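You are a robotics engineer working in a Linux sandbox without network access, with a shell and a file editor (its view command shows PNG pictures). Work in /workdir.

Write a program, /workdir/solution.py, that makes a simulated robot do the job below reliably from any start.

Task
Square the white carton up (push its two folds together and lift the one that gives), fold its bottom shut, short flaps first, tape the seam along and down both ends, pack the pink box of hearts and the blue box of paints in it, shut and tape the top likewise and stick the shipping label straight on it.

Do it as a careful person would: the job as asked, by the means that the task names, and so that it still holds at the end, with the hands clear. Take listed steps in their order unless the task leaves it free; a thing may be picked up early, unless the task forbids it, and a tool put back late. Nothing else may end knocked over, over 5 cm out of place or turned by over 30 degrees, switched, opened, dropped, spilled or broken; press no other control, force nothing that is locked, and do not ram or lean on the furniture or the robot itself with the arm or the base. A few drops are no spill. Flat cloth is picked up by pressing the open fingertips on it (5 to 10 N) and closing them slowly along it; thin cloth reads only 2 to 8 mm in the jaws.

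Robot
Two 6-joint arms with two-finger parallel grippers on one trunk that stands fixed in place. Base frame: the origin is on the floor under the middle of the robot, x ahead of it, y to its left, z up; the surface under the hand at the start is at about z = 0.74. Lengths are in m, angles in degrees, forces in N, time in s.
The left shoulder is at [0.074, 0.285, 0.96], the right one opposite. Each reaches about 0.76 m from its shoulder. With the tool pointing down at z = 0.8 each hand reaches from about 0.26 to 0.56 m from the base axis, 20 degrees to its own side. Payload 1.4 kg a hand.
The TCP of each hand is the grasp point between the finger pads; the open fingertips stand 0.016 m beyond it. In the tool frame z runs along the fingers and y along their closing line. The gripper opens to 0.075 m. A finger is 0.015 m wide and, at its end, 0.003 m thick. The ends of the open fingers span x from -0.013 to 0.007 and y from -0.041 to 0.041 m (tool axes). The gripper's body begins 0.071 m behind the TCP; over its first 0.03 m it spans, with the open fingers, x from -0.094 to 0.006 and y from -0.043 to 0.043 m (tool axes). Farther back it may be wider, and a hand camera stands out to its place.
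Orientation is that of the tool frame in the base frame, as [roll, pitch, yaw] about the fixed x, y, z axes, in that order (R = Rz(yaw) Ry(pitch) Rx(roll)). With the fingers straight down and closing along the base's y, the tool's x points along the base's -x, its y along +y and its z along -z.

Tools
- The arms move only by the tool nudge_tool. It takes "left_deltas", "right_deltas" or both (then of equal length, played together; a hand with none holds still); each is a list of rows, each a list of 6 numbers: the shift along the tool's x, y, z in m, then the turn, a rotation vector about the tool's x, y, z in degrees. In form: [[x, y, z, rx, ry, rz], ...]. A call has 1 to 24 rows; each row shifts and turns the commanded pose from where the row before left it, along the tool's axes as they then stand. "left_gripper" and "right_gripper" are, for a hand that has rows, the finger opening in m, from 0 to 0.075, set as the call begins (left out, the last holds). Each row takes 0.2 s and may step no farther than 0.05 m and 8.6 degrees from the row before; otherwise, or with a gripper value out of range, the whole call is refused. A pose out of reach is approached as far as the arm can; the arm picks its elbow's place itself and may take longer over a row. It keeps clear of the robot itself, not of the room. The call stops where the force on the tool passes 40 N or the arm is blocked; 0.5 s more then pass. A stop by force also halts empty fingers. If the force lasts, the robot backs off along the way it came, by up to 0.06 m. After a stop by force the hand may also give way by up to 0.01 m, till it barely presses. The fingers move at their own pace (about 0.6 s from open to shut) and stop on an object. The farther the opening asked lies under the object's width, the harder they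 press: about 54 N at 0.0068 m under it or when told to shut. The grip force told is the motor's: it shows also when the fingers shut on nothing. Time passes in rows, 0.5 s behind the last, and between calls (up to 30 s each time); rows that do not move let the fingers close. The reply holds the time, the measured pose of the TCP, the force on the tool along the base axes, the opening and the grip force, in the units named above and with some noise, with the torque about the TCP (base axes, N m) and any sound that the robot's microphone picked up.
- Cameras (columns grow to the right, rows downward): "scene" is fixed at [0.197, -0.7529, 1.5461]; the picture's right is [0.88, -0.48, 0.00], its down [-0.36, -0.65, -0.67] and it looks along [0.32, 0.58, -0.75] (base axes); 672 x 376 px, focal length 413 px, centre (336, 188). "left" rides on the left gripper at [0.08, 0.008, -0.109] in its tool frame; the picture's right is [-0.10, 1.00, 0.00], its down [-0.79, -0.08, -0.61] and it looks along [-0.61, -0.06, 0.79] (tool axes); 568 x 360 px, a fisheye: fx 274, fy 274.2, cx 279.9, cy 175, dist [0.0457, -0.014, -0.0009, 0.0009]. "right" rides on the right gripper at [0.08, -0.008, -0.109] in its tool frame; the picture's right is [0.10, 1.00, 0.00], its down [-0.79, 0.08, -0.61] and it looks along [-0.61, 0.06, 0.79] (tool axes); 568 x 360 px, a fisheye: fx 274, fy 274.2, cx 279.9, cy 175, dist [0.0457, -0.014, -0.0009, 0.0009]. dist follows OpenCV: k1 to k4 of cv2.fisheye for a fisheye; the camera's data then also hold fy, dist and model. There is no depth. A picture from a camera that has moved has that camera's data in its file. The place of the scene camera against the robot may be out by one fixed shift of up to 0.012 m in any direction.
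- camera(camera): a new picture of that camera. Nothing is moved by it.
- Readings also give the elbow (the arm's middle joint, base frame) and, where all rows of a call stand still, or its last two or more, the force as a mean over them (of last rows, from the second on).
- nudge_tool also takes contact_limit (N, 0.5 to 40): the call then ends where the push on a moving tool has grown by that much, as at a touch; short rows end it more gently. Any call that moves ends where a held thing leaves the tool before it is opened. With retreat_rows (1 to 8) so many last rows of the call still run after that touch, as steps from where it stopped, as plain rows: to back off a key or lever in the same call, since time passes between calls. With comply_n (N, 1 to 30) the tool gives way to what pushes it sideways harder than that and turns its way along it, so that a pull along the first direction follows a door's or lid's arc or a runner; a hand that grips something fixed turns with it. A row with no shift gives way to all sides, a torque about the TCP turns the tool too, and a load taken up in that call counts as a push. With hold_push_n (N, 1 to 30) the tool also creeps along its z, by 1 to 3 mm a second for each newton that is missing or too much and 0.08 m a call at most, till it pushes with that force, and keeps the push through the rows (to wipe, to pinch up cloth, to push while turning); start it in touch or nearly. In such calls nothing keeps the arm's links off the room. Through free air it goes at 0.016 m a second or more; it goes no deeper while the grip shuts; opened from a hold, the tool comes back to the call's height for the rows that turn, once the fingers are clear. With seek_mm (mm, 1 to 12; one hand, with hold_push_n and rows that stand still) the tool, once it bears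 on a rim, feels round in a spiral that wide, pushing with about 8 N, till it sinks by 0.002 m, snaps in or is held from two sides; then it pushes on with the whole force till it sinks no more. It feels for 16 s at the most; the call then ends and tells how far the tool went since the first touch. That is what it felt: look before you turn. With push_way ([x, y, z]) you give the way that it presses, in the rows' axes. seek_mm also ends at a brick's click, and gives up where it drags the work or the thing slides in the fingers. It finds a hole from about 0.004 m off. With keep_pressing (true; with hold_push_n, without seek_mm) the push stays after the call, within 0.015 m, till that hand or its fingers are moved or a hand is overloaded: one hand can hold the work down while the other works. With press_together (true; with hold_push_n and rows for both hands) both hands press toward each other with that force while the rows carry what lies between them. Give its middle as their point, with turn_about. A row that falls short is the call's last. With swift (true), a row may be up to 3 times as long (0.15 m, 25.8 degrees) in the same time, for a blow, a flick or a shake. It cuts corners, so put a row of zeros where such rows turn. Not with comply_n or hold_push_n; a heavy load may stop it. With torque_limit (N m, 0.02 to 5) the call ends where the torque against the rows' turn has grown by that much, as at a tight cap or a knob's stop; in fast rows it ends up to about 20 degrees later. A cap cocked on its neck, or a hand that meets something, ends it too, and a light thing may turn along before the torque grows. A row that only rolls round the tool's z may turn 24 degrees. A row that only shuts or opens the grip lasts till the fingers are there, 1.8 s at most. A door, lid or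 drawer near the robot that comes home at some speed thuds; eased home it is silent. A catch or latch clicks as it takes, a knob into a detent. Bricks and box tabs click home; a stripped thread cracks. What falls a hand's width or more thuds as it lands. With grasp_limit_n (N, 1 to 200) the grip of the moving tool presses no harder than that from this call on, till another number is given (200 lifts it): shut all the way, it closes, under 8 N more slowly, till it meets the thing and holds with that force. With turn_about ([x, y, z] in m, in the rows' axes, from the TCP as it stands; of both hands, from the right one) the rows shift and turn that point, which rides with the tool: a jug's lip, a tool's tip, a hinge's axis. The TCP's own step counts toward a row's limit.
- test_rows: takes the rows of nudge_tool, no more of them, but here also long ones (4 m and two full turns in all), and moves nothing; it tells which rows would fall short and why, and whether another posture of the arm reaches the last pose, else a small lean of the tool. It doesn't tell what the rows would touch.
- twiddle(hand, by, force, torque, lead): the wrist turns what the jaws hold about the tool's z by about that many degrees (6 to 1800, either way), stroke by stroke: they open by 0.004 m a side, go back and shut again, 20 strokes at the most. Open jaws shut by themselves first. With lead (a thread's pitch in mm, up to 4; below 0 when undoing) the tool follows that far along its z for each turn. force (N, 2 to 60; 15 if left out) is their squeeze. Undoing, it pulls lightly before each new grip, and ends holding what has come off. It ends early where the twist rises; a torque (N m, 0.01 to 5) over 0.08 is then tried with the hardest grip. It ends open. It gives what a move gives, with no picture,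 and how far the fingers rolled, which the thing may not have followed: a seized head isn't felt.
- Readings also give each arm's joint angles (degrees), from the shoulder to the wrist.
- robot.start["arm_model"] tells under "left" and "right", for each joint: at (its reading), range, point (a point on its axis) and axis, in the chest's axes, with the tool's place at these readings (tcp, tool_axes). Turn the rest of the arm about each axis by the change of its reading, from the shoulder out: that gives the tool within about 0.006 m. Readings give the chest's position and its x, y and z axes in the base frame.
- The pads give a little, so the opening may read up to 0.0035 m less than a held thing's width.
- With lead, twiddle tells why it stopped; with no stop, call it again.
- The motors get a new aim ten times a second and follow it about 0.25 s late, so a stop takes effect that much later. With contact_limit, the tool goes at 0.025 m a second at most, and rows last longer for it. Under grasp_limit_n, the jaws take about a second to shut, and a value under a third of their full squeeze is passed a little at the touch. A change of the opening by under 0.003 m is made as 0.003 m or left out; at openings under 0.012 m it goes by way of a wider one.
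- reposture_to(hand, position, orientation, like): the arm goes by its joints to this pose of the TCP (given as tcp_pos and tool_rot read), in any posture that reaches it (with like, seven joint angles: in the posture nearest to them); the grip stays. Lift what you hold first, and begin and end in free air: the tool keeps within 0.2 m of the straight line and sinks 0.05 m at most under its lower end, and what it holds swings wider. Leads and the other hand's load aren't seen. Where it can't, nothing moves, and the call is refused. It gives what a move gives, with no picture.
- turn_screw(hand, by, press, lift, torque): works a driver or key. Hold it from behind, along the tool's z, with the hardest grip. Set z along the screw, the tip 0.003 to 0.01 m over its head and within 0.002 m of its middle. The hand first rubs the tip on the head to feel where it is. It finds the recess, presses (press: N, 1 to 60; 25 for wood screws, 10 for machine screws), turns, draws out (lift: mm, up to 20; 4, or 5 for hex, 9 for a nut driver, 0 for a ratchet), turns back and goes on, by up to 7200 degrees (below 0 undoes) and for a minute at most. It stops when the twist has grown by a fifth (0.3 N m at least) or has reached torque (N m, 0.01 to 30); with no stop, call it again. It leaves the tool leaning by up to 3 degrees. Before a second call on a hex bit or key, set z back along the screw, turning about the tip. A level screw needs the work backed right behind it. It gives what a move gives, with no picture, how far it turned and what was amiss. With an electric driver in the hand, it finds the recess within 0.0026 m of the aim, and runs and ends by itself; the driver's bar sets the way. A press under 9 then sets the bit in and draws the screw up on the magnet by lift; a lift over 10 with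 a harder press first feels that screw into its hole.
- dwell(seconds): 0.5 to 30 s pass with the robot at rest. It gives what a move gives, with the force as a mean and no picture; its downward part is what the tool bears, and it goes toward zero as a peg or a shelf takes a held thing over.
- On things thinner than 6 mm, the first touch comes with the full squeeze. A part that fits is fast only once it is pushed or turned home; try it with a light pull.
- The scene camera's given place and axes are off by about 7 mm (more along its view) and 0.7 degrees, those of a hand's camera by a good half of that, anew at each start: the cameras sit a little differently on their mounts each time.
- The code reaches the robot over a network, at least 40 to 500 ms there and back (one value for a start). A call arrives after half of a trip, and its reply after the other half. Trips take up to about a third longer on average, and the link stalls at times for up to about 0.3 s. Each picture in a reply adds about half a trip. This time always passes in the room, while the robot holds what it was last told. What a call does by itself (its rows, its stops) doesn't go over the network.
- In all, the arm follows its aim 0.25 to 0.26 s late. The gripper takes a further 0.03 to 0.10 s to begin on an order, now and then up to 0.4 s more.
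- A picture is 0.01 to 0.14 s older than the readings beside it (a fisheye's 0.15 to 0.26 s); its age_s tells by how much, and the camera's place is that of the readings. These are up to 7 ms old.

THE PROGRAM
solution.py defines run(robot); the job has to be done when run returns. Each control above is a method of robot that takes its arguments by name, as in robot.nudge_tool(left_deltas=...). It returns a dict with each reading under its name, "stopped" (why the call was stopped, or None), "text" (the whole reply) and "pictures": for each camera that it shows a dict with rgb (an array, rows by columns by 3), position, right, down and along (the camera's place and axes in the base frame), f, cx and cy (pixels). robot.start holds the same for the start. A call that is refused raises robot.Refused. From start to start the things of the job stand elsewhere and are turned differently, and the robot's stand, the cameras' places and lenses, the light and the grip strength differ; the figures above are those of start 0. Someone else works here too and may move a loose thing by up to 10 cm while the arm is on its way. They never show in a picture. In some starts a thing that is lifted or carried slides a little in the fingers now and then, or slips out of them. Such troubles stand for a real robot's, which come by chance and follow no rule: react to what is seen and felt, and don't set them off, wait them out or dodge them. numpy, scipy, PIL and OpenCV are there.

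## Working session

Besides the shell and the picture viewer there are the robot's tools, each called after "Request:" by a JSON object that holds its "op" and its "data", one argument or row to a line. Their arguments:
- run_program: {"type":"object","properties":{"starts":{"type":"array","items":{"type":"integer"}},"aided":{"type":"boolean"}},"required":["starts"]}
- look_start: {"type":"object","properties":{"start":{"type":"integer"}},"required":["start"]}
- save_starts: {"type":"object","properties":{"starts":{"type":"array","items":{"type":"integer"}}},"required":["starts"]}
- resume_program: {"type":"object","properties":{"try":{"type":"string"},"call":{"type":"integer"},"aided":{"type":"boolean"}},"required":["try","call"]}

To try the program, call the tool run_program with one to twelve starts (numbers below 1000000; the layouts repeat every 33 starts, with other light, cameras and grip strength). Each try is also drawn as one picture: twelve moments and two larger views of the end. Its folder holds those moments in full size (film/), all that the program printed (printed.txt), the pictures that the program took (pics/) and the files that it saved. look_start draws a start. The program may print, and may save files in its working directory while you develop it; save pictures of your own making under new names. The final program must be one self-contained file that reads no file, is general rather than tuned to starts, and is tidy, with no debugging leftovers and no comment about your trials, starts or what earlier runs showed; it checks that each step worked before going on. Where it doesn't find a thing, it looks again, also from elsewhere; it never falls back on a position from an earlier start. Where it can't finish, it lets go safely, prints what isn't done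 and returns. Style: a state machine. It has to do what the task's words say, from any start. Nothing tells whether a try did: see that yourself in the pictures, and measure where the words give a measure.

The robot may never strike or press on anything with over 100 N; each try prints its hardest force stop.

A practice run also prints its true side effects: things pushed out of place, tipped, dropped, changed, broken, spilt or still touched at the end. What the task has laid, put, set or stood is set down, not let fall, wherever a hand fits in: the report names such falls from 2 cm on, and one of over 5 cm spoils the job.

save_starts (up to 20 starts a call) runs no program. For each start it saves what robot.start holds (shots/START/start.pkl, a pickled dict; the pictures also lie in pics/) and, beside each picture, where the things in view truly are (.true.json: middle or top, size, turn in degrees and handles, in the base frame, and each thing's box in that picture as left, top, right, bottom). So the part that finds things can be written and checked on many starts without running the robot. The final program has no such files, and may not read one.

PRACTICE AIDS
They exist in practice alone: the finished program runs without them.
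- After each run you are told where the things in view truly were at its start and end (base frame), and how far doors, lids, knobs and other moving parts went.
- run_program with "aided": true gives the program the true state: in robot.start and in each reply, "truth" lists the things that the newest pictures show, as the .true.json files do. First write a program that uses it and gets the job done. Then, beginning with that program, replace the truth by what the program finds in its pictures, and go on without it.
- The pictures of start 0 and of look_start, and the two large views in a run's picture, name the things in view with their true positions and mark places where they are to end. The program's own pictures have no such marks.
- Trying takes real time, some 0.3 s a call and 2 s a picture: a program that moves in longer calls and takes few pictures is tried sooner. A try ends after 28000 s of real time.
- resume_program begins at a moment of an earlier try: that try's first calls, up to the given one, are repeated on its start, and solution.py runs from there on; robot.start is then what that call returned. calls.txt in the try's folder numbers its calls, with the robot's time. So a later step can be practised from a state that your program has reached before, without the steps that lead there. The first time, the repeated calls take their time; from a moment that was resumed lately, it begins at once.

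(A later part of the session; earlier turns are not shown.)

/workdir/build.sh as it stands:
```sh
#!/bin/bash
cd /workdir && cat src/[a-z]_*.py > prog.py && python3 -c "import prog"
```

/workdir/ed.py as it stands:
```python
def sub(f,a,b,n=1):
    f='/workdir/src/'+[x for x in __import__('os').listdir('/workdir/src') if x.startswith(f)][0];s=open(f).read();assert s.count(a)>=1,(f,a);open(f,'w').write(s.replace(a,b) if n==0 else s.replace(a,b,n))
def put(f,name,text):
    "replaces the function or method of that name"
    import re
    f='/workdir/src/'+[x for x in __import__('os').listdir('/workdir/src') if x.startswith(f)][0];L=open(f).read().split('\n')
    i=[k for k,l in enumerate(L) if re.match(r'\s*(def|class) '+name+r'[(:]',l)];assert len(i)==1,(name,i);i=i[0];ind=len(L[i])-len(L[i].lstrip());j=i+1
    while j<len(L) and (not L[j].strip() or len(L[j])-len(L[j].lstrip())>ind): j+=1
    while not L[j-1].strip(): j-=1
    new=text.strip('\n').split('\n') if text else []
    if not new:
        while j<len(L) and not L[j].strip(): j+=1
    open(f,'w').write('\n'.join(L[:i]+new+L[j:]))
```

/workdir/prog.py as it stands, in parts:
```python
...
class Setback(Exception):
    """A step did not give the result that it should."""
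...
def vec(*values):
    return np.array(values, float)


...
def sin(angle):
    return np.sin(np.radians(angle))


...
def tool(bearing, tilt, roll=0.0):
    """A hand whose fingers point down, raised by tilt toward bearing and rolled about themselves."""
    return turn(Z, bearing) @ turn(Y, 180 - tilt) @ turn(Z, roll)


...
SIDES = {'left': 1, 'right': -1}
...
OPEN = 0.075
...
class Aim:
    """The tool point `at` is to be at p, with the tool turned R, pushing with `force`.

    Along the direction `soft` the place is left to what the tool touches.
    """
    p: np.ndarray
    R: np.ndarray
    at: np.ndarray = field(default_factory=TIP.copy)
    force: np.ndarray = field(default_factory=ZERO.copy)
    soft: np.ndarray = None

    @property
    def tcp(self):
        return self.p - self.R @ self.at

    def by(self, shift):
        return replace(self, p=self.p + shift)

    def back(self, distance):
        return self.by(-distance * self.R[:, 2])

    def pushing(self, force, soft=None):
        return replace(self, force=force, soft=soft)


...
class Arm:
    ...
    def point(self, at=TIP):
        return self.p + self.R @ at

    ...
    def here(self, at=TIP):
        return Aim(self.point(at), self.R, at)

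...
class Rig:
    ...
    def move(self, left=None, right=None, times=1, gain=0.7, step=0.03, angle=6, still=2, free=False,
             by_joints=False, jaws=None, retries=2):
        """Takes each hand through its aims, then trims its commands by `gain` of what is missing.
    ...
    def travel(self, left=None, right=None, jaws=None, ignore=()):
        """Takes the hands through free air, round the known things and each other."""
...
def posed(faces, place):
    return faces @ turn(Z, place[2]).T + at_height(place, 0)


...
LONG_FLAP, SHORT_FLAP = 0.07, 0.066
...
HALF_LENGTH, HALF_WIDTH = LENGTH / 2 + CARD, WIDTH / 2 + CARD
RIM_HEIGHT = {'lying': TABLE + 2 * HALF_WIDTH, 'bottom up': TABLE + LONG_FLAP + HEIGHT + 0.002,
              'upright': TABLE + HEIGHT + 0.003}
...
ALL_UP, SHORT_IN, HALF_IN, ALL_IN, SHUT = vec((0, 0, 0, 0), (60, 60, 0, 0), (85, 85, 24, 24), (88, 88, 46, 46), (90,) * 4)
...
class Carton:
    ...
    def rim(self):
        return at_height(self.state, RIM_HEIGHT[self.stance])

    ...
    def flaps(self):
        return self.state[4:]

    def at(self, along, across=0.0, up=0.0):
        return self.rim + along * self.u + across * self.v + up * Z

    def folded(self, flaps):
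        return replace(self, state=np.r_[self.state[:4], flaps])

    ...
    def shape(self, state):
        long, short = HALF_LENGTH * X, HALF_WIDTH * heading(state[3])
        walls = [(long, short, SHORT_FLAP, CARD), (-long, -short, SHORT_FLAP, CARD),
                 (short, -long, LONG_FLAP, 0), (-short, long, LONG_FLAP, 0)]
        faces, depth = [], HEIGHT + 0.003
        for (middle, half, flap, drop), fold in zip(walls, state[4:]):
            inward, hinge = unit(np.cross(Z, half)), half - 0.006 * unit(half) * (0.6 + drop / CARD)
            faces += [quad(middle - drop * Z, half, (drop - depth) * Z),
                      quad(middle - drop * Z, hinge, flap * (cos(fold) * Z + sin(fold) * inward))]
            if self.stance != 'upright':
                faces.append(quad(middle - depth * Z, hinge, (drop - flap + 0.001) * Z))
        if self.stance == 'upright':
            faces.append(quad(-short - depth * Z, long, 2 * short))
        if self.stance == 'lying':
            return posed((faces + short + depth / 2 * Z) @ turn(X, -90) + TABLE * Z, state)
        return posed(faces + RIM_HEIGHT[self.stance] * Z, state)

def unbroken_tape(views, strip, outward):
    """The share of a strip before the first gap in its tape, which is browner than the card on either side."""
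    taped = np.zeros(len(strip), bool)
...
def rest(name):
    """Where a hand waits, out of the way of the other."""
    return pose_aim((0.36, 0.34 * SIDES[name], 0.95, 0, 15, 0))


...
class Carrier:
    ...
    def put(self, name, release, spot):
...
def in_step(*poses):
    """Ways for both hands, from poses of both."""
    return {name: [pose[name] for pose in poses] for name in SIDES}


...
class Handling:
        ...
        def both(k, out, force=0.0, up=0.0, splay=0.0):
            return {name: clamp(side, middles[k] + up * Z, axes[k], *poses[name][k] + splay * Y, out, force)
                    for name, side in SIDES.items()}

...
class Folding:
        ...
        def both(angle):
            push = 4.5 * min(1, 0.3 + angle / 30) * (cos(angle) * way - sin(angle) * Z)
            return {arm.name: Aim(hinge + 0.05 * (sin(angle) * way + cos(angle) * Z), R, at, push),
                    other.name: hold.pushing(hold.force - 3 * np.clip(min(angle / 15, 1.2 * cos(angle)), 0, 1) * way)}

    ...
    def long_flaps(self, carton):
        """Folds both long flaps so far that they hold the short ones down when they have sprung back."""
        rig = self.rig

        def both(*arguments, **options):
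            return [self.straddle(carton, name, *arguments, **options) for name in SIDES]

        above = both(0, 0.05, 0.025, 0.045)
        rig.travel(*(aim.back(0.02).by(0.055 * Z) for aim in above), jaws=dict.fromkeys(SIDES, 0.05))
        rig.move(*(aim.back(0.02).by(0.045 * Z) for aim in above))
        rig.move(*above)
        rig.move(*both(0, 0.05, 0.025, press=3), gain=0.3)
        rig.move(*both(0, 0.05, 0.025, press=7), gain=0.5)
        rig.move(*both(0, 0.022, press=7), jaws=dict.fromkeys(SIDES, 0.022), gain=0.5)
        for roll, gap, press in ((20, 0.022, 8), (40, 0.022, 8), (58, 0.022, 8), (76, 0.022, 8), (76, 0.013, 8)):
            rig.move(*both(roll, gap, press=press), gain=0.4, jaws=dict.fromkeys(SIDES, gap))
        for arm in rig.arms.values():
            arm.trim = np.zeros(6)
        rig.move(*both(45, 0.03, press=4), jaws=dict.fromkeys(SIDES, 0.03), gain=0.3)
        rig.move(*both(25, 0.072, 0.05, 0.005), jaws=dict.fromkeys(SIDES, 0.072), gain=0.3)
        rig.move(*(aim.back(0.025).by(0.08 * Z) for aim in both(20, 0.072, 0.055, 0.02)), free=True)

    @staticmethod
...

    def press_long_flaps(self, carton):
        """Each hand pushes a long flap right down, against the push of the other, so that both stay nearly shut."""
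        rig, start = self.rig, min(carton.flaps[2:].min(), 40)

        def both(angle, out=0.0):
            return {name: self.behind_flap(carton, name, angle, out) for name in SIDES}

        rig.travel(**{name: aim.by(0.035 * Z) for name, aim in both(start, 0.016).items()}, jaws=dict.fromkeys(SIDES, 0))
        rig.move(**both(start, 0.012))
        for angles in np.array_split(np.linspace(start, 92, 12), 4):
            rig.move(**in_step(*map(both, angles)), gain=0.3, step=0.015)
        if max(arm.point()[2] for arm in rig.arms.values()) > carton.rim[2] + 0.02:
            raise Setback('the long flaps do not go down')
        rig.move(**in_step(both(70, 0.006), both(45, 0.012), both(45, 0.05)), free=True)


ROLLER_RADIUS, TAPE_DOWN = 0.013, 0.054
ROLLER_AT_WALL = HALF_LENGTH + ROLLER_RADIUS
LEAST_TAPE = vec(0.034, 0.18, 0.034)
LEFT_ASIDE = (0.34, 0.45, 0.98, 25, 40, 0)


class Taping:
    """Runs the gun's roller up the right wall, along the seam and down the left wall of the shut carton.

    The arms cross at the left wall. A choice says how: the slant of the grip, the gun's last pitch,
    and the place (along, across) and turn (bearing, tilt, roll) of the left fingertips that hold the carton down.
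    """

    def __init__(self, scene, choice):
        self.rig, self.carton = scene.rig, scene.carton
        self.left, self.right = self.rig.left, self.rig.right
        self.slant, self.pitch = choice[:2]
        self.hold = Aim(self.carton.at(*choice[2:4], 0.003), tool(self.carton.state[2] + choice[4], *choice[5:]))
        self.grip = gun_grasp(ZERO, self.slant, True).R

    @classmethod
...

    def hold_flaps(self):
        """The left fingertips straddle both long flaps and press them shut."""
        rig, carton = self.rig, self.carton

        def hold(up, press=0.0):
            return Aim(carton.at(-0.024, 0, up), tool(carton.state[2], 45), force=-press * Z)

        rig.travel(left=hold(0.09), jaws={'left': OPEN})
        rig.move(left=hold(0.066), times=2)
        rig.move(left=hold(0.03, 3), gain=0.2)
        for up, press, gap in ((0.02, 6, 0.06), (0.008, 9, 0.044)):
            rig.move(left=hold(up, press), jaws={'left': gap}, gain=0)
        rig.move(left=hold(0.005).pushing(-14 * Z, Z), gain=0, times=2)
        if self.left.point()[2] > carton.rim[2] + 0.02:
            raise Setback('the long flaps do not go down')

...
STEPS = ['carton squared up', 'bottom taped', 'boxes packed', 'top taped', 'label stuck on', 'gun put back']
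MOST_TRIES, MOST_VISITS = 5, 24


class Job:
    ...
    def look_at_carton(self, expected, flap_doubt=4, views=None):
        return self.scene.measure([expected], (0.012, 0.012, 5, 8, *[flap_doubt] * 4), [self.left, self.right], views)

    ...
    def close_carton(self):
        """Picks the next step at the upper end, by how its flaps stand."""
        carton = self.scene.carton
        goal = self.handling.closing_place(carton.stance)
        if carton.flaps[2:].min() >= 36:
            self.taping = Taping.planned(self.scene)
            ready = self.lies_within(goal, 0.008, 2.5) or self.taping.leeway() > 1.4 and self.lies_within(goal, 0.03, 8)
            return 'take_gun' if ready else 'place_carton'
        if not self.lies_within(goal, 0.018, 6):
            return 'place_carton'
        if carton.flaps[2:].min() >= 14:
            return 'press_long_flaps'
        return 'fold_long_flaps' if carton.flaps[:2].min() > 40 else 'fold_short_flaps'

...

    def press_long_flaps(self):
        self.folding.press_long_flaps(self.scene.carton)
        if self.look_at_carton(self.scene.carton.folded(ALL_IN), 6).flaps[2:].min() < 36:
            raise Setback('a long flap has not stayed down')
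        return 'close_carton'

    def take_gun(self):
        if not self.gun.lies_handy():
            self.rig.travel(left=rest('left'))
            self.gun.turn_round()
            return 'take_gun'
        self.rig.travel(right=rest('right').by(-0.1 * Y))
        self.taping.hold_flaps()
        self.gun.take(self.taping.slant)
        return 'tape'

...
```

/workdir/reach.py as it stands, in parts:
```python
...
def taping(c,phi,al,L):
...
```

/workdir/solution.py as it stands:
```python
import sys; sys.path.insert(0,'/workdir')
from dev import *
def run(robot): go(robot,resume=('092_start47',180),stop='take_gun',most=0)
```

```bash
cd /workdir && cat src/h_carrying.py && cat dev.py
```

```text
# ---------------------------------------------------------------- carrying the boxes and the gun

HOVER, CARRY = 0.04, 0.045
# By the side from which a fallen gun's handle is taken: the pitch and roll at which a hand can set it down.
RIGHTING = {0: [(0, 0)], 90: [(0, -25)], 270: [(0, 25)], 180: [(-21, -100), (-6, 100)]}


@dataclass
class Grip:
    """How a thing is taken, and the load that it is in its own frame, whose origin lies at a height."""
    opening: float
    widths: np.ndarray
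    squeeze: float
    height: float
    load: Load


def box_grip(name, size):
    middle = size[2] / 2 * Z
    return Grip(OPEN, size[1:], 15, TABLE, Load(name, 0.7, middle, beads(middle - 0.042 * X, middle + 0.042 * X, 0.024, 5)))


GRIPS = {name: box_grip(name, size) for name, (size, _) in BOXES.items()}
GRIPS['gun'] = Grip(0.06, vec(0.021, 0.03), 200, GUN_HEIGHT, Load('gun', 4.5, vec(0.075, 0.02, 0), np.vstack([
    beads((-0.09, 0, 0), (0.03, 0, 0), 0.017, 5), beads((0.15, -0.015, 0), GUN_ROLLER, 0.028, 2),
    [(*GUN_ROLL + 0.03 * heading(angle), 0.03) for angle in range(0, 360, 45)]])))


def outline(size):
    """Points round a footprint."""
    faces = box_faces((*-size[:2] / 2, 0), (*size[:2] / 2, TABLE - 0.1))[-1:]
    return np.vstack([faces[0], edge_points(faces, np.full(4, 7))[0]])


def raised(aim, distance):
    """The aim moved as nearly upward as it can be without the jaws brushing what lies between them."""
    return aim.by(distance * unit(Z - aim.R[2, 1] * aim.R[:, 1]))


class Carrier:
    """Picks things up and sets them down with one hand."""

    def __init__(self, scene, hand):
        self.scene, self.rig, self.arm = scene, scene.rig, scene.rig.arms[hand]
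        self.taken = None
        self.homes = {}

    def go(self, way, **options):
        self.rig.move(**{self.arm.name: way}, **options)

    def grasp_cost(self, name, grasp):
        return self.scene.aim_cost(self.arm, [grasp], GRIPS[name].opening, (name, 'sheet', 'table'))

    def pick(self, name, planner):
        """Takes a thing by the grasp that a planner gives first, once it is seen to lie under the hand."""
        for _ in range(4):
            place, plan = self.scene.places[name], planner()
            self.hover(name, plan[0])
            if self.scene.still_at(name, place, 0.008, [self.arm]):
                break
        else:
            raise Setback(f'the {name} does not keep still')
        found = self.scene.places[name]
        grasp = plan[0].by((found - place) * LEVEL)
        self.homes.setdefault(name, found)
        self.taken = name, grasp, found
        self.seize(name, grasp, at_height(found, GRIPS[name].height), turn(Z, place[2]))
        return plan

    def hover(self, name, grasp):
        self.rig.travel(**{self.arm.name: raised(grasp, HOVER)}, jaws={self.arm.name: GRIPS[name].opening})

    def seize(self, name, grasp, origin, axes):
        """Lifts a thing whose own frame lies at an origin, with these axes."""
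        arm, grip = self.arm, GRIPS[name]
        self.go(raised(grasp, 0.025))
        self.go(grasp, times=2)
        self.rig.grip(grip.squeeze, **{arm.name: 0})
        self.scene.forget(name)
        if np.abs(arm.gap - grip.widths).min() > 0.007:
            raise Setback(f'the {name} is not in the jaws')
        origin, axes = (origin - arm.p) @ arm.R, grasp.R.T @ axes
        arm.load = replace(grip.load, centre=origin + axes @ grip.load.centre, spheres=placed(grip.load.spheres, origin, axes))
        self.go(grasp.by(CARRY * Z), free=True)

    def let_go(self, release, opening):
        self.go(release.by(0.012 * Z), times=2)
        self.go(release.by(-0.002 * Z), gain=0)
        self.arm.load = None
        self.go(release, gain=0)
        self.rig.grip(**{self.arm.name: opening})

    def put(self, name, release, spot):
        self.rig.travel(**{self.arm.name: release.by(CARRY * Z)})
        self.let_go(release, GRIPS[name].opening)
        self.go(raised(release, 0.06), free=True)
        self.scene.note(name, spot)
        if name == 'gun' and self.scene.fallen_gun:
            self.scene.forget(name)
        else:
            self.scene.find(name, [self.arm])

    def put_down(self):
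        """Sets what the hand holds down where it was taken, or where it can lie better."""
        if self.arm.load and self.arm.load.name in GRIPS:
            self.put(*self.taken)


def box_grasp(name, place, flip, tilt, lean=0, offset=0.0, base=TABLE):
    """The jaws across a box, tilted along it and leant across it, off its middle toward the hand's camera."""
    top = at_height(place, base + BOXES[name][0][2] - 0.004) - offset * heading(place[2] + flip)
    return Aim(top, turn(Z, place[2] + flip) @ turn(X, lean) @ tool(0, tilt), ZERO)


class Boxes(Carrier):
    """Takes the boxes out of the way, and later into the carton."""
    lower_height = BOXES[PACKING_ORDER[0]][0][2]

    def best_grasp(self, name, place, flip, tilt, offset=0.0):
        grasps = [(abs(lean) / 10, box_grasp(name, place, flip, tilt, lean, offset)) for lean in (0, -8, 8, -18, 18)]
        return min(((cost + self.grasp_cost(name, grasp), grasp) for cost, grasp in grasps), key=lambda pair: pair[0])

    def intrusion(self, name, place, keep_out):
        """How far a box at this place reaches into a block, beyond the table, or too near other things."""
        points = posed(outline(BOXES[name][0]), place)
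        return max(-keep_out.distance(points).min(), self.scene.front + 0.015 - points[:, 0].min(),
                   points[:, 1].max() - self.scene.left_end + 0.005, 0.025 - self.scene.room(points, [name]).min())

    def plan_shift(self, name, keep_out):
        """Grasps that take a box from its place to a handy one outside a block."""
        place = self.scene.places[name]

        def spot_cost(spot):
            reach = norm((spot - shoulder(1))[:2])
            return (60 * max(self.intrusion(name, spot, keep_out), 0) + 12 * max(reach - 0.42, 0.2 - reach, 0)
                    + spot[0] + spot[1] + abs(spot[2] + 60) / 300)

        spots = [vec(*spot) for spot in product(np.arange(self.scene.front + 0.04, 0.6, 0.02),
                                                np.arange(0.18, 0.44, 0.016), range(-90, 1, 18))]
        plans, spots = [], sorted(spots, key=spot_cost)[:30:3]
        for flip, tilt in product((0, 180), range(-20, 51, 10)):
            cost, grasp = self.best_grasp(name, place, flip, tilt)
            for spot, spot_flip in product(spots, (0, 180)) if np.isfinite(cost) else ():
                release_cost, release = self.best_grasp(name, spot, spot_flip, tilt)
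                plans.append((cost + release_cost + abs(tilt) / 40 + 2 * spot_cost(spot), grasp, release, spot))
        return cheapest(plans, f'the {name} is out of reach')

    def shift(self, name, keep_out):
        self.put(name, *self.pick(name, partial(self.plan_shift, name, keep_out))[1:])

    def plan_packing(self, name):
        """A grasp and a release in the carton. The lower box is held so that the camera passes outside the flap."""
        carton, lower = self.scene.carton, name == PACKING_ORDER[0]
        base = TABLE + 2 * CARD + (0 if lower else self.lower_height)
        offset, plans = 0.022 if lower else 0.01, []
        for flip, tilt in product((0, 180), (-7, -2, 4) if lower else (-7, 0, 6)):
            cost, grasp = self.best_grasp(name, self.scene.places[name], flip, tilt, offset)
            release = box_grasp(name, carton.state[:3], 0, min(tilt, -5) if lower else tilt, 0, offset, base)
            plans.append((cost + abs(tilt - (-7 if lower else 2)) / 10, grasp, release))
        return cheapest(plans, f'the {name} cannot be taken upright')

    def pack(self, name):
        release = self.pick(name, partial(self.plan_packing, name))[1]
        width = self.arm.gap
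        if name == PACKING_ORDER[0]:
            self.lower_height = max(BOXES[name][0][1:], key=lambda side: abs(side - width))
        heights = np.linspace(self.scene.carton.rim[2] + LONG_FLAP + 0.055, release.p[2] + 0.025, 5)
        way = [self.arm.eased(replace(release, p=at_height(release.p, z))) for z in heights]
        self.rig.travel(left=way[0])
        self.go(way[0])
        self.go(way[1:], step=0.015)
        self.let_go(self.arm.eased(release), width + 0.016)
        self.go(way[::-1], step=0.02, free=True)


def gun_grasp(place, tilt, backward=False):
    return Aim(at_height(place, GUN_HEIGHT), tool(place[2] + 180 * backward, tilt), ZERO)


class Gun(Carrier):
    """Turns the gun so that it can be taken for taping, which is with the hand's camera over the roll."""

    def plan_move(self, spots, spot_cost):
        place, plans = self.scene.places['gun'], []
        for tilt, backward in product(range(0, 51, 8), (False, True)):
            grasp = gun_grasp(place, tilt, backward)
            cost = self.grasp_cost('gun', grasp) + abs(tilt - 8) / 40
            for spot in spots if np.isfinite(cost) else ():
                release = gun_grasp(spot, tilt, backward)
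                plans.append((cost + self.grasp_cost('gun', release) + spot_cost(spot), grasp, release, spot))
        return cheapest(plans, 'the gun is out of reach')

    def parking_cost(self, spot):
        roll, nose = posed(np.array([GUN_ROLL, GUN_ROLLER]), spot)
        astray = max(self.scene.front + 0.07 - roll[0], -0.52 - roll[1], roll[1] + 0.43, nose[1] + 0.35,
                     0.05 - self.scene.room(at_height(nose, TABLE), ['gun']), 0)
        margin = self.arm.margin(*(gun_grasp(spot, slant, True).by(up * Z) for slant in (-10, 14) for up in (0, 0.06)))
        return 100 * astray + max(16 - margin, 0) / 4 + abs(spot[2] - 65) / 100

    def turn_round(self):
        spots = sorted((vec(*spot) for spot in product(np.arange(0.28, 0.46, 0.02), np.arange(-0.6, -0.47, 0.02),
                                                       range(40, 90, 6))), key=self.parking_cost)[:24]
        self.put('gun', *self.pick('gun', partial(self.plan_move, spots, self.parking_cost))[1:])

    def lies_handy(self):
        return self.parking_cost(self.scene.places['gun']) < 3

    def plan_taking(self, slant):
        grasp = gun_grasp(self.scene.places['gun'], slant, True)
        return cheapest([(self.grasp_cost('gun', grasp), grasp)], 'the gun does not lie handy')

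    def take(self, slant):
        self.pick('gun', partial(self.plan_taking, slant))

    def landings(self, pitch, roll):
        """Poses on the free part of the table in which the gun just touches it, so tilted."""
        for spot in product(np.arange(0.3, 0.6, 0.05), np.arange(-0.6, -0.34, 0.05), range(0, 360, 20)):
            p, R = gun_pose(vec(*spot[:2], 0, spot[2], pitch, roll))
            hull, reach = p + GUN_HULL @ R.T, norm((p - shoulder(-1))[:2])
            if hull[:, 0].min() > self.scene.front + 0.02 and hull[:, 1].min() > -0.72 and \
                    self.scene.room(hull, ['gun']).min() > 0.035:
                yield 20 * max(reach - 0.46, 0.28 - reach, 0), vec(*spot), p, R

    def plan_righting(self):
        """A grasp on the fallen gun's handle, and a release from which it settles flat, or at least on an edge."""
        (p, R), plans = self.scene.fallen_gun, []
        for side, tilts in RIGHTING.items():
            handle, grasps = -0.03 * X * (side != 0), []
            for flip, tilt in product((0, 180), range(-50, 51, 10)):
                held = turn(X, side) @ tool(flip, tilt)
                grasp = Aim(p + R @ handle, R @ held, ZERO)
                if abs(grasp.R[2, 1]) < 0.75 and grasp.R[2, 2] < -0.4:
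                    grasps.append((self.grasp_cost('gun', grasp) + abs(tilt) / 40 + abs(grasp.R[2, 1]), held, grasp))
            grasps = [each for each in grasps if np.isfinite(each[0])]
            for spot_cost, spot, there, lying in (each for tilt in tilts if grasps for each in self.landings(*tilt)):
                for cost, held, grasp in grasps:
                    release = Aim(there + lying @ handle, lying @ held, ZERO)
                    plans.append((cost + spot_cost + self.scene.aim_cost(self.arm, [release], 0.04, ['gun']),
                                  grasp, release, spot))
        return cheapest(plans, 'the fallen gun is out of reach')

    def set_right(self):
        grasp, *landing = self.plan_righting()
        self.taken = 'gun', *landing
        self.hover('gun', grasp)
        self.seize('gun', grasp, *self.scene.fallen_gun)
        self.put_down()

    def is_home(self):
        off = self.scene.places['gun'] - self.homes.get('gun', self.scene.places['gun'])
        return norm(off[:2]) < 0.02 and abs(wrap(off[2])) < 10

    def put_back(self):
        self.put('gun', *self.pick('gun', partial(self.plan_move, [self.homes['gun']], lambda spot: 0))[1:])
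"dev harness: logs, pickles the job at each state, resumes"
import prog,pickle,sys,os,traceback
from prog import *
np.set_printoptions(precision=3,suppress=True,linewidth=200)
S=dict(n=0,truth={},job=None,fresh={},t=0)
def log(*a):
    with open('log.txt','a') as f: print(*a,file=f)
def brief(T):
    o=[]
    for n,t in T.items():
        if 'now' in t and n.startswith('white'):
            w=n.split()
            if len(w)>4 and abs(t['now'])<1.5: continue
            if len(w)==4 and w[2]!='back': continue
            o.append(w[2][0].upper()+(w[3][0] if len(w)>4 else 'W')+'=%.0f'%t['now'])
    s=' '.join(sorted(o,key=lambda a:(a[1],a[0])))
    if 'white carton' in T: t=T['white carton'];s+=" |%d %d %d"%tuple(round(x*1e3) for x in t['centre'])+f" y{t['yaw']:.0f} t{t['tilt']}"
    if 'label' in S.get('state','') and 'shipping label' in T: t=T['shipping label'];s=s[s.find('|'):]+" L%d %d %d"%tuple(round(x*1e3) for x in t['centre'])+f" y{t['yaw']:.0f} t{t['tilt']} z{t['foot_top_z']}"
    return s
def push(a):
    "force at the aim point, from the joints' deflection"
    rd=inverse(a.side,*a.reading)[0];tau=STIFFNESS*(inverse(a.side,*a.command)[0]-rd-a.friction*a.sense)-a.work_torque(a.q,None)
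    Jp=jacobian(a.side,a.q,a.point(a.aim.at))[:3];w=1/np.array([0.4,1.0,1.2,0.15,0.1,0.1])
    return np.linalg.lstsq(Jp.T*w[:,None],tau*w,rcond=None)[0]
def where():
    fr=[f for f in traceback.extract_stack() if f.filename.endswith(('prog.py','solution.py')) and f.name not in('call','send','move','travel','grip','look','work','enter','run','after_stop','<lambda>','<listcomp>')]
    return '/'.join(f.name for f in fr[-2:])+':%d'%fr[-1].lineno if fr else ''
class Robot:
    def __init__(s,r): s.r=r;s.start=r.start;s.Refused=r.Refused;s.see(r.start)
    def see(s,reply):
        if 'truth' in reply:
            S['fresh']={t['name']:t for t in reply['truth']};S['truth'].update(S['fresh'])
    def __getattr__(s,name):
        def f(**k):
            try: reply=getattr(s.r,name)(**k)
            except s.r.Refused as e: log('REFUSED',e);raise
            S['n']+=1;s.see(reply);S['t']=reply.get('time_s',S['t']);S['hands']=[h for h in SIDES if h+'_deltas' in k]
            if name=='camera': log(f"#{S['n']} pic {k['camera']} {where()}")
            return reply
        return f
_call=Rig.call;_send=Rig.send
def call(rig,control,**k):
    reply=_call(rig,control,**k);S['reply']=reply
    S.setdefault('odd',[]).extend(l[:150] for l in reply['text'].split('\n') if not l.startswith(('left_','right_','time_s','chest','left joints','right joints','stops so')))
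    return reply
def send(rig,poses,jaws,**k):
    r=_send(rig,poses,jaws,**k);o=[]
    for h in poses:
        a=rig.arms[h];A=a.aim;c=poses[h][-1];d=norm(c[0]-a.reading[0])
        lag=f" L{d*1e3:.0f}/{np.abs(inverse(a.side,*c)[0]-inverse(a.side,*a.reading)[0]).max():.0f}" if d>0.04 else ''
        o.append(f"{h[0]} e{((a.point(A.at)-A.p)*1000).round().astype(int).tolist()} {norm(turn_between(A.R,a.R)):.0f}d F{push(a).round().astype(int).tolist()} R{norm(np.array(S['reply'][h+'_contact_force'])):.0f} g{a.gap*1e3:.0f}{lag}".replace(', ',' '))
    for h in poses:
        a=rig.arms[h];k={'gun':'red tape gun','pink box':'pink box of hearts','blue box':'blue box of paints'}.get(a.load and a.load.name)
        if k in S['fresh']:
            t=S['fresh'][k];f=lambda p:((np.array(p)-a.p)@a.R*1e3).round().astype(int).tolist()
            o.append(('H%s'%f(t['centre'])+('%s'%f(t['handles'][0]) if t.get('handles') else '')).replace(', ',' '))
    odd=S.pop('odd',[])
    A=list(rig.arms.values());cm=[arm_spheres(a.side,inverse(a.side,*(poses[a.name][-1] if a.name in poses else a.command))[0],hand_spheres(a.gap)) for a in A];ms=[arm_spheres(a.side,inverse(a.side,*a.reading)[0],hand_spheres(a.gap)) for a in A]
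    G=[sphere_gap(a,b)*1e3 for a,b in((ms[0],ms[1]),(ms[0],cm[1]),(cm[0],ms[1]),(cm[0],cm[1]))]
    if min(G)<35: o.append('G%.0f/%.0f/%.0f/%.0f'%tuple(G))
    log(f"#{S['n']} {S['t']:.0f}s {where()}",' '.join(o),brief(S['fresh']),*(['>>',odd] if odd else []))
    for k,cams in S.get('snap',{}).items():
        if k in where() and 'look' not in where() and not any(f.name=='travel' for f in traceback.extract_stack()):
            for cam in cams: rig.look(cam)
    return r
Rig.call=call;Rig.send=send
_look=Rig.look
def look(rig,camera):
    v=_look(rig,camera);v.n=S['n'];v.truth=dict(S['fresh'])
    c=copy(v);c.rgb=cv2.imencode('.png',v.rgb)[1];c.free=cv2.imencode('.png',v.free)[1]
    with open('views.pkl','ab') as f: pickle.dump(c,f)
    return v
Rig.look=look
def views(run):
    out=[]
    with open(f'/workdir/runs/{run}/views.pkl','rb') as f:
        while True:
            try: v=pickle.load(f)
            except EOFError: return out
            v.rgb=cv2.imdecode(v.rgb,-1);v.free=cv2.imdecode(v.free,-1);out.append(v)
def save(job,state):
    r=job.rig.robot;job.rig.robot=None
    pickle.dump((job,state,S['truth']),open(f"job_{S['n']}.pkl",'wb'));job.rig.robot=r
def load(run,n=None):
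    import glob
    if n is None: n=max(int(f.split('_')[-1][:-4]) for f in glob.glob(f'/workdir/runs/{run}/job_*.pkl'))
    return pickle.load(open(f'/workdir/runs/{run}/job_{n}.pkl','rb'))
class Halt(BaseException): pass
def halt(): raise Halt
def go(robot,resume=None,stop=None,state=None,then=None,cls=None,most=9,snap={}):
    S['snap']=snap
    cls=cls or Job;r=Robot(robot)
    if resume:
        job,st,T=load(*resume);job.__class__=cls;job.rig.robot=r;S['n']=resume[1];S['truth']={**T,**S['truth']};state=state or st
    else: job=cls(r)
    pass
    S['job']=job;_enter=cls.enter
    def enter(self,st):
        S['state']=st;save(self,st);msg=f"== #{S['n']} {S['t']:.0f}s {st}";log(msg)
        if st==stop: raise Halt
        try: return _enter(self,st)
        except TROUBLES as e: log('!! SETBACK',type(e).__name__,e,[(f.name,f.lineno) for f in traceback.extract_tb(e.__traceback__)[2:]]);S['bad']=S.get('bad',0)+1;(S['bad']>most) and (save(self,None),halt());raise
    cls.enter=enter
    try: job.work(state or 'survey');save(job,None)
    except Halt: pass
    except Exception: log(traceback.format_exc());print(traceback.format_exc()[-120:]);save(job,None);return
    if then: then(job);save(job,None)
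_fit=prog.fit
def fit(shape,guess,spread,views,colour,*a,**k):
    f=_fit(shape,guess,spread,views,colour,*a,**k)
    if S['job']: log(f"   fit {colour} {''.join(v.camera[0] for v in views)[:6]} s{f.support:.2f}",(f.state*np.r_[1e3,1e3,np.ones(len(f.state)-2)]).round(0).astype(int).tolist(),'+-',(f.doubt*np.r_[1e3,1e3,np.ones(len(f.state)-2)]).round(1).tolist()[:4])
    return f
prog.fit=fit

_planned=Taping.planned.__func__
def planned(cls,scene):
    t=_planned(cls,scene);log(f"   leeway {t.leeway():.2f} slant {t.slant:.0f} pitch {t.pitch:.0f} hold",(t.hold.p-scene.carton.rim).round(3),t.hold.R[:,2].round(2));return t
Taping.planned=classmethod(planned)
def upgrade(job):
    job.rig.__dict__.setdefault('gains',{})
_load=load
def load(*a):
    r=_load(*a);upgrade(r[0]);return r
```

```bash
cd /workdir && cat > e3.py <<'EOF'
from ed import *
sub('j',"""        rig.move(*both(45, 0.03, press=4), jaws=dict.fromkeys(SIDES, 0.03), gain=0.3)
        rig.move(*both(25, 0.072, 0.05, 0.005), jaws=dict.fromkeys(SIDES, 0.072), gain=0.3)
        rig.move(*(aim.back(0.025).by(0.08 * Z) for aim in both(20, 0.072, 0.055, 0.02)), free=True)
""","""        rig.move(*both(45, 0.03, press=4), jaws=dict.fromkeys(SIDES, 0.03), gain=0.3)
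        rig.move(*both(42, 0.046, 0.02, 0.012), jaws=dict.fromkeys(SIDES, 0.046), gain=0.3)
        rig.move(*([aim.back(0.055), aim.back(0.06).by(0.05 * Z)] for aim in both(42, 0.046, 0.02, 0.014)), free=True)
""")
sub('j',"""        if max(arm.point()[2] for arm in rig.arms.values()) > carton.rim[2] + 0.02:
            raise Setback('the long flaps do not go down')
        rig.move(**in_step(both(70, 0.006), both(45, 0.012), both(45, 0.05)), free=True)
""","""        rig.move(**in_step(both(70, 0.006), both(45, 0.012), both(45, 0.05)), free=True)

    def clasp(self, carton):
        \"\"\"The left fingertips straddle both long flaps and press them shut.\"\"\"
        rig = self.rig

        def hold(up, press=0.0):
            across = carton.slot.mean() * min(up / 0.06, 1)
            return Aim(carton.at(-0.024, across, up), tool(carton.state[2], 45), force=-press * Z)

        rig.travel(right=rest('right').by(-0.1 * Y))
        rig.travel(left=hold(0.095), jaws={'left': OPEN})
        rig.move(left=hold(0.07), times=2)
        rig.move(left=hold(0.03, 3), gain=0.2)
        for up, press, gap in ((0.02, 6, 0.06), (0.008, 9, 0.044)):
            rig.move(left=hold(up, press), jaws={'left': gap}, gain=0)
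        rig.move(left=hold(0.005).pushing(-14 * Z, Z), gain=0, times=2)
        if self.left.point()[2] > carton.rim[2] + 0.02:
            raise Setback('the long flaps do not go down')

    def unclasp(self):
        self.rig.move(left=self.left.here().by(0.09 * Z), jaws={'left': OPEN}, free=True)
""")
put('j','hold_flaps','')
sub('j','shut carton.\n\n    The arms','shut carton.\n\n    The arms')
sub('f',"""    def at(self, along""","""    @property
    def slot(self):
        \"\"\"Where the edges of the back and the front flap lie across the seam.\"\"\"
        return (HALF_WIDTH - LONG_FLAP * sin(self.flaps[2:])) * vec(1, -1)

    def at(self, along""")
sub('z',"""        if carton.flaps[2:].min() >= 14:
            return 'press_long_flaps'
""","""        if carton.flaps[2:].min() >= 14:
            return 'clasp_long_flaps' if np.ptp(carton.slot) < CLASPABLE else 'press_long_flaps'
""")
put('z','press_long_flaps','''
    def press_long_flaps(self):
        self.folding.press_long_flaps(self.scene.carton)
        if np.ptp(self.look_at_carton(self.scene.carton.folded(ALL_IN), 10).slot) > CLASPABLE:
            raise Setback('the long flaps have not stayed down')
        return 'close_carton'

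    def clasp_long_flaps(self):
        self.folding.clasp(self.scene.carton)
        self.folding.unclasp()
        if self.look_at_carton(self.scene.carton.folded(ALL_IN), 6).flaps[2:].min() < 36:
            raise Setback('a long flap has not stayed down')
        return 'close_carton'
''')
sub('z',"""        self.rig.travel(right=rest('right').by(-0.1 * Y))
        self.taping.hold_flaps()
""","""        self.folding.clasp(self.scene.carton)
""")
sub('z',"MOST_TRIES, MOST_VISITS = 5, 24\n","MOST_TRIES, MOST_VISITS = 5, 24\nCLASPABLE = 0.068  # the widest slot between the long flaps that the open jaws can straddle\n")
sub('f',"""        return posed(faces + RIM_HEIGHT[self.stance] * Z, state)

def""","""        return posed(faces + RIM_HEIGHT[self.stance] * Z, state)


def""")
EOF
python3 e3.py && ./build.sh && grep -n "^LONG_FLAP\|LONG_FLAP =\|LONG_FLAP," prog.py | head -3; grep -n "^def sin" -A3 prog.py; cat rs; ./rs 092_start47 180 "stop='take_gun',most=1"
```

```text
1110:LONG_FLAP, SHORT_FLAP = 0.07, 0.066
1111:SHEET = vec(LENGTH + WIDTH + CARD, HEIGHT + 2 * LONG_FLAP, 0.011)
1347:                 (short, -long, LONG_FLAP, 0), (-short, long, LONG_FLAP, 0)]
46:def sin(angle):
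47-    return np.sin(np.radians(angle))
48-
49-
#!/bin/bash
# ./rs run call [extra go() arguments]
cat > solution.py <<F
import sys; sys.path.insert(0,'/workdir')
from ${M:-dev} import *
def run(robot): go(robot,${1:+resume=('$1',$2),}$3)
F
```

Request:
{"op": "resume_program", "data": {
  "try": "092_start47",
  "call": 180,
  "aided": true
}}

```text
start 47: the program ran to its end; ended at 465 s after 67 calls; force stops 0; side effects: none; picture: runs/094_start47/film.png
truly, at the start (base frame, m): white carton middle [0.435, -0.037, 0.742], turned -33.0 degrees; pink box of hearts middle [0.532, 0.217, 0.76], turned -95.0 degrees; white carton inside top [0.41, -0.074, 0.813], turned -33.0 degrees; blue box of paints middle [0.376, 0.25, 0.757], turned -27.0 degrees; shipping label middle [0.684, 0.168, 0.815], turned -67.0 degrees; white carton left bottom flap middle [0.365, -0.09, 0.748], turned to 0.0 degrees (shut 90.0, open 0.0); white carton left top flap middle [0.454, 0.049, 0.748], turned to 0.0 degrees (shut 90.0, open 0.0); white carton left wall middle [0.409, -0.02, 0.748], turned to 2.0 degrees (shut 90.0, open 0.0); white carton front bottom flap middle [0.388, -0.109, 0.742], turned to 0.0 degrees (shut 90.0, open 0.0); white carton front top flap middle [0.481, 0.036, 0.742], turned to 0.0 degrees (shut 90.0, open 0.0); white carton back bottom flap middle [0.505, -0.185, 0.751], turned to 0.0 degrees (shut 90.0, open 0.0); white carton back wall middle [0.552, -0.112, 0.751], turned to 178.0 degrees (shut 90.0, open 0.0); white carton right bottom flap middle [0.533, -0.198, 0.744], turned to -0.0 degrees (shut 90.0, open 0.0); white carton back top flap middle [0.599, -0.04, 0.751], turned to 0.0 degrees (shut 90.0, open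 0.0); label feeder middle [0.715, 0.181, 0.777], turned -67.0 degrees
truly, at the end (base frame, m): white carton middle [0.37, -0.063, 0.861], turned -93.0 degrees; pink box of hearts middle [0.454, 0.352, 0.76], turned -144.0 degrees; white carton inside top [0.442, -0.066, 0.906], turned -93.0 degrees; blue box of paints middle [0.354, 0.336, 0.757], turned -162.0 degrees; shipping label middle [0.684, 0.168, 0.815], turned -67.0 degrees; white carton front bottom flap middle [0.397, -0.064, 0.936], turned to 47.0 degrees (shut 90.0, open 0.0); white carton back bottom flap middle [0.488, -0.072, 0.937], turned to 45.5 degrees (shut 90.0, open 0.0); white carton left bottom flap middle [0.445, -0.002, 0.91], turned to 87.7 degrees (shut 90.0, open 0.0); white carton right bottom flap middle [0.44, -0.134, 0.91], turned to 87.6 degrees (shut 90.0, open 0.0); white carton back wall middle [0.514, -0.073, 0.861], turned to 91.4 degrees (shut 90.0, open 0.0); white carton left wall middle [0.447, 0.034, 0.861], turned to 88.6 degrees (shut 90.0, open 0.0); white carton right wall middle [0.437, -0.17, 0.861], turned to 88.6 degrees (shut 90.0, open 0.0); white carton front top flap middle [0.371, -0.063, 0.775], turned to 1.0 degrees (shut 90.0, open 0.0); white carton back top flap middle [0.513, -0.073, 0.775], turned to 1.9 degrees (shut 90.0, open 0.0); white carton right top flap middle [0.437, -0.17, 0.779], turned to 0.0 degrees (shut 90.0, open 0.0); red tape gun middle [0.563, -0.381, 0.769], turned 20.0 degrees
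truly, parts that move: white carton left bottom flap turns from 90 (shut) to 0 (open) degrees: 0 at the start, 0 to 114.6 on the way, 87.7 at the end; white carton left top flap turns from 90 (shut) to 0 (open) degrees: 0 at the start, 0 to 0 on the way, 0 at the end; white carton left wall turns from 90 (shut) to 0 (open) degrees: 2 at the start, 2 to 90 on the way, 88.6 at the end; white carton front bottom flap turns from 90 (shut) to 0 (open) degrees: 0 at the start, -0.7 to 90.3 on the way, 47 at the end; white carton front top flap turns from 90 (shut) to 0 (open) degrees: 0 at the start, -2.1 to 1.4 on the way, 1 at the end; white carton back bottom flap turns from 90 (shut) to 0 (open) degrees: 0 at the start, -1.5 to 90.3 on the way, 45.5 at the end; white carton back wall turns from 90 (shut) to 0 (open) degrees: 178 at the start, 90 to 178 on the way, 91.4 at the end; white carton right bottom flap turns from 90 (shut) to 0 (open) degrees: -0 at the start, -0 to 109.8 on the way, 87.6 at the end
fold_long_flaps: the carton is not as expected
```

```bash
cd /workdir && ./lg 186 260 094_start47 | grep -v "fit " | cut -c1-200; grep -n "fit " runs/094_start47/log.txt | head -14 | cut -c1-140
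```

```text
#186 long_flaps:2187 l e[-1 0 -1] 0d F[0 0 -6] R6 g50 r e[-2 1 -1] 1d F[1 1 -9] R9 g49 BW=93 Lb=112 Rb=109 |366 -74 861 y-88 t90
#187 long_flaps:2188 l e[1 -1 -1] 1d F[0 1 -7] R9 g24 r e[1 0 -1] 0d F[0 1 -8] R7 g22 BW=90 Fb=6 Lb=112 Rb=110 Bt=2 |367 -75 861 y-90 t90
#188 long_flaps:2190 l e[2 0 0] 2d F[0 1 -7] R11 g23 L56/5 r e[2 1 -1] 2d F[0 1 -9] R10 g22 BW=90 Bb=14 Fb=9 Lb=108 Rb=109 |367 -75 861 y-90 t90
#189 long_flaps:2190 l e[3 1 2] 1d F[0 0 -8] R8 g23 L63/7 r e[4 2 -1] 3d F[0 0 -8] R10 g23 BW=90 Bb=29 Fb=25 Lb=104 Rb=106 |368 -75 861 y-88 t90
#190 long_flaps:2190 l e[2 4 3] 0d F[1 -2 -9] R9 g22 L67/7 r e[-1 3 0] 1d F[1 -2 -7] R10 g23 BW=92 Bb=36 Fb=35 Lb=102 Rb=102 |364 -76 861 y-84 t90
#191 long_flaps:2190 l e[1 4 4] 3d F[1 -2 -7] R11 g22 L70/7 r e[3 3 0] 4d F[0 -3 -6] R10 g23 BW=92 Bb=47 Fb=47 Lb=100 Rb=101 |365 -79 861 y-82 t90
#192 long_flaps:2190 l e[1 3 4] 3d F[-1 -1 -5] R11 g16 L77/7 r e[1 4 3] 3d F[-1 -4 -6] R8 g20 BW=92 Bb=53 Fb=50 Lb=115 Rb=106 |364 -79 861 y-83 t90
#193 long_flaps:2193 l e[4 3 1] 1d F[0 -1 -5] R7 g29 L41/4 r e[-1 2 0] 3d F[0 1 -7] R6 g30 BW=92 Bb=25 Fb=23 Lb=101 Rb=101 |365 -79 861 y-83 t90
#194 long_flaps:2194 l e[-1 1 -6] 1d F[-1 1 1] R3 g46 r e[0 -1 -1] 0d F[0 0 -1] R2 g46 BW=93 Bb=22 Fb=23 Lb=96 Rb=88 |355 -82 862 y-82 t90
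#195 long_flaps:2195 l e[1 -1 -2] 1d F[-1 1 1] R1 g46 r e[1 1 2] 4d F[0 0 0] R2 g46 BW=92 Bb=19 Fb=23 Lb=86 Rb=86 |368 14 873 y-91 t68
#200 look_again:1502 l e[-2 -1 -1] 1d F[1 1 1] R4 g75 BW=90 Bb=19 Fb=19 Lb=81 Rb=81 |382 15 861 y-87 t90
#202 look_again:1502 r e[1 -2 -1] 0d F[0 1 -1] R2 g75 BW=90 Bb=19 Fb=19 Lb=81 Rb=81 |382 15 861 y-87 t90
#204 look_again:1502 l e[1 -1 -2] 1d F[-1 2 1] R3 g75 BW=90 Bb=19 Fb=19 Lb=81 Rb=81 |377 16 861 y-84 t90
#206 look_again:1502 r e[-2 -2 1] 0d F[1 0 -1] R3 g75 BW=90 Bb=19 Fb=19 Lb=81 Rb=81 |377 16 861 y-84 t90
!! SETBACK Setback the carton is not as expected [('fold_long_flaps',2596),('look_at_carton',2551),('measure',1561)]
== #207 370s recover
#208 draw_back:575 l e[0 -1 0] 0d F[0 0 0] R1 g75 r e[0 0 0] 0d F[0 0 0] R0 g75 BW=90 Bb=19 Fb=19 Lb=81 Rb=81 |377 16 861 y-84 t90
#209 376s recover:2726 r e[1 0 -3] 0d F[-1 0 2] R3 g75 BW=90 Bb=19 Fb=19 Lb=81 Rb=81 |377 16 861 y-84 t90
#211 382s recover:2726 l e[-1 0 2] 1d F[0 0 -1] R2 g75 BW=90 Bb=19 Fb=19 Lb=81 Rb=81 |377 16 861 y-84 t90
#213 look_again:1502 l e[-3 -2 -3] 1d F[-2 4 5] R2 g75 BW=90 Bb=19 Fb=19 Lb=81 Rb=81 |377 16 861 y-84 t90
#216 look_again:1502 r e[-2 -1 0] 1d F[3 0 -1] R2 g75 BW=90 Bb=19 Fb=19 Lb=81 Rb=81 |377 16 861 y-84 t90
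== #217 395s close_carton
== #217 395s place_carton
#219 tumble:2066 l e[-1 -2 -3] 1d F[-1 2 1] R1 g0 BW=90 Bb=19 Fb=19 Lb=81 Rb=81 |377 16 861 y-84 t90
#221 tumble:2066 r e[-1 -1 0] 0d F[0 1 0] R5 g0 BW=90 Bb=19 Fb=19 Lb=81 Rb=81 |377 16 861 y-84 t90
#222 tumble:2067 l e[0 1 -2] 1d F[0 0 0] R3 g0 r e[0 -2 1] 0d F[1 2 0] R4 g0 BW=90 Bb=19 Fb=19 Lb=81 Rb=81 |377 16 861 y-84 t90
#223 tumble:2067 l e[2 1 0] 1d F[-1 0 0] R1 g0 r e[0 -1 0] 0d F[1 2 0] R2 g0 BW=90 Bb=19 Fb=19 Lb=81 Rb=81 |377 16 861 y-84 t90
#224 tumble:2069 l e[-2 0 1] 1d F[1 -4 1] R7 g0 r e[-4 0 -4] 1d F[1 5 0] R8 g0 BW=90 Bb=19 Fb=19 Lb=81 Rb=81 |378 17 861 y-84 t90
#225 tumble:2069 l e[-1 0 1] 1d F[1 -7 1] R7 g0 r e[-2 1 -4] 1d F[0 8 0] R9 g0 BW=90 Bb=19 Fb=19 Lb=81 Rb=81 |379 17 862 y-84 t90
#226 tumble:2074 l e[-2 0 -1] 1d F[1 -7 1] R7 g0 r e[-2 0 -8] 1d F[0 9 1] R6 g0 BW=90 Bb=19 Fb=19 Lb=81 Rb=81 |379 17 873 y-84 t90
#227 tumble:2076 l e[-3 0 1] 1d F[0 -7 0] R9 g0 r e[-1 0 -4] 2d F[0 7 1] R5 g0 BW=90 Bb=19 Fb=19 Lb=81 Rb=81 |375 -68 876 y-86 t90
#228 tumble:2078 l e[-2 0 1] 0d F[0 -7 1] R8 g0 r e[-1 0 -3] 2d F[1 8 1] R6 g0 BW=90 Bb=19 Fb=19 Lb=81 Rb=81 |376 -67 874 y-86 t90
#229 tumble:2078 l e[-2 0 7] 1d F[0 -7 0] R11 g0 r e[-1 0 3] 0d F[1 9 -1] R8 g0 BW=90 Bb=19 Fb=19 Lb=81 Rb=81 Bt=2 |376 -67 861 y-87 t90
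#230 tumble:2079 l e[-3 -1 -4] 1d F[0 1 0] R4 g0 r e[-1 -3 1] 0d F[2 2 -1] R5 g0 BW=90 Bb=19 Fb=19 Lb=81 Rb=81 Bt=2 |376 -68 861 y-87 t90
#231 tumble:2080 l e[-1 -2 -3] 1d F[0 1 1] R2 g0 r e[-1 -1 -5] 1d F[0 0 0] R4 g0 BW=90 Bb=19 Fb=19 Lb=81 Rb=81 Bt=2 |376 -68 861 y-87 t90
#232 hover:2145 l e[-2 0 0] 0d F[0 0 0] R5 g60 BW=90 Bb=19 Fb=19 Lb=81 Rb=81 Bt=2 |376 -68 861 y-87 t90
#233 hover:2145 r e[-1 -2 -1] 0d F[0 0 0] R5 g60 BW=90 Bb=19 Fb=19 Lb=81 Rb=81 Bt=2 |376 -68 861 y-87 t90
== #236 441s close_carton
== #236 441s press_long_flaps
#237 press_long_flaps:2214 r e[0 -3 1] 1d F[0 1 -1] R7 g0 BW=90 Bb=19 Fb=19 Lb=81 Rb=81 Bt=2 |376 -68 861 y-87 t90
#238 press_long_flaps:2214 l e[1 0 0] 1d F[0 0 1] R1 g0 BW=90 Bb=19 Fb=19 Lb=81 Rb=81 Bt=2 |376 -68 861 y-87 t90
#239 press_long_flaps:2215 l e[0 -1 0] 1d F[0 1 2] R2 g0 r e[0 -2 -9] 1d F[0 0 0] R6 g0 BW=90 Bb=19 Fb=19 Lb=81 Rb=81 |374 -67 861 y-87 t90
#240 press_long_flaps:2217 l e[-14 -3 5] 3d F[5 0 -1] R9 g0 r e[11 -5 -2] 3d F[-4 1 -1] R10 g0 BW=90 Bb=21 Fb=21 Lb=81 Rb=81 |371 -65 861 y-90 t90
#241 press_long_flaps:2217 l e[-22 -10 15] 5d F[7 0 -5] R13 g0 L55/7 r e[25 -1 9] 7d F[-7 0 -4] R11 g0 L49/9 G53/48/60/33 BW=90 Bb=23 Fb=23 Lb=82 Rb=82 Bt=2 |373 -65 861 y-92 
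#242 press_long_flaps:2217 l e[-25 -21 27] 8d F[9 1 -10] R17 g0 L88/11 r e[30 9 23] 10d F[-8 -2 -8] R13 g0 L72/12 BW=90 Bb=28 Fb=29 Lb=83 Rb=84 Bt=3 Ft=-2 |375 -65 861 y-92 t9
#243 press_long_flaps:2217 l e[19 -5 5] 5d F[0 3 -8] R12 g0 L73/6 r e[-13 5 3] 4d F[-2 0 -9] R10 g0 L45/6 BW=92 Bb=90 Fb=90 Lb=90 Rb=90 Bt=4 |372 -63 861 y-93 t90
#244 press_long_flaps:2218 l e[2 -2 -4] 1d F[0 1 2] R4 g0 r e[0 -2 1] 0d F[0 0 0] R6 g0 BW=91 Bb=46 Fb=47 Lb=88 Rb=88 Bt=2 |370 -63 861 y-93 t90
== #247 464s close_carton
   leeway 2.23 slant 11 pitch 79 hold [-0.012 -0.003  0.003] [ 0.34 -0.36 -0.87]
== #247 464s take_gun
20:   fit card slr s0.17 [451, -79, -82, 84, 85, 85, 26, 16] +- [0.8, 3.4, 0.5, 2.5]
21:   fit card slr s0.23 [427, -79, -104, 85, 82, 82, 31, 18] +- [0.9, 2.6, 0.5, 2.4]
22:   fit card slr s0.14 [440, -85, -88, 75, 89, 74, 14, -1] +- [0.9, 3.3, 0.6, 3.1]
23:   fit card slr s0.22 [428, -71, -84, 123, 98, 80, 32, 17] +- [1.0, 3.8, 1.6, 1.6]
24:   fit card slr s0.20 [469, -56, -73, 63, 81, 95, 36, 14] +- [1.0, 1.8, 0.6, 1.5]
25:   fit card slr s0.13 [431, -133, -90, 92, 78, 70, 28, 32] +- [0.8, 5.0, 0.6, 3.6]
26:   fit card slr s0.27 [432, -67, -104, 107, 78, 90, 27, 16] +- [0.9, 3.3, 0.5, 2.0]
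29:   fit card slrl s0.26 [423, -84, -109, 119, 76, 89, 21, 18] +- [0.7, 2.1, 0.4, 1.6]
30:   fit card slrl s0.14 [463, -61, -86, 91, 85, 85, 15, 14] +- [0.6, 1.9, 0.4, 2.0]
31:   fit card slrl s0.24 [429, -70, -104, 93, 106, 86, 29, 19] +- [0.5, 1.4, 0.3, 1.3]
32:   fit card slrl s0.24 [431, -61, -104, 99, 83, 77, 48, 18] +- [0.5, 1.6, 0.4, 1.3]
33:   fit card slrl s0.22 [432, -26, -96, 98, 88, 106, -10, 35] +- [0.5, 1.5, 0.3, 1.1]
34:   fit card slrl s0.23 [418, -53, -66, 106, 87, 96, 12, 7] +- [0.5, 0.8, 0.4, 0.6]
35:   fit card slrl s0.09 [480, -83, -81, 79, 93, 89, 29, 23] +- [0.9, 1.9, 0.6, 1.5]
```

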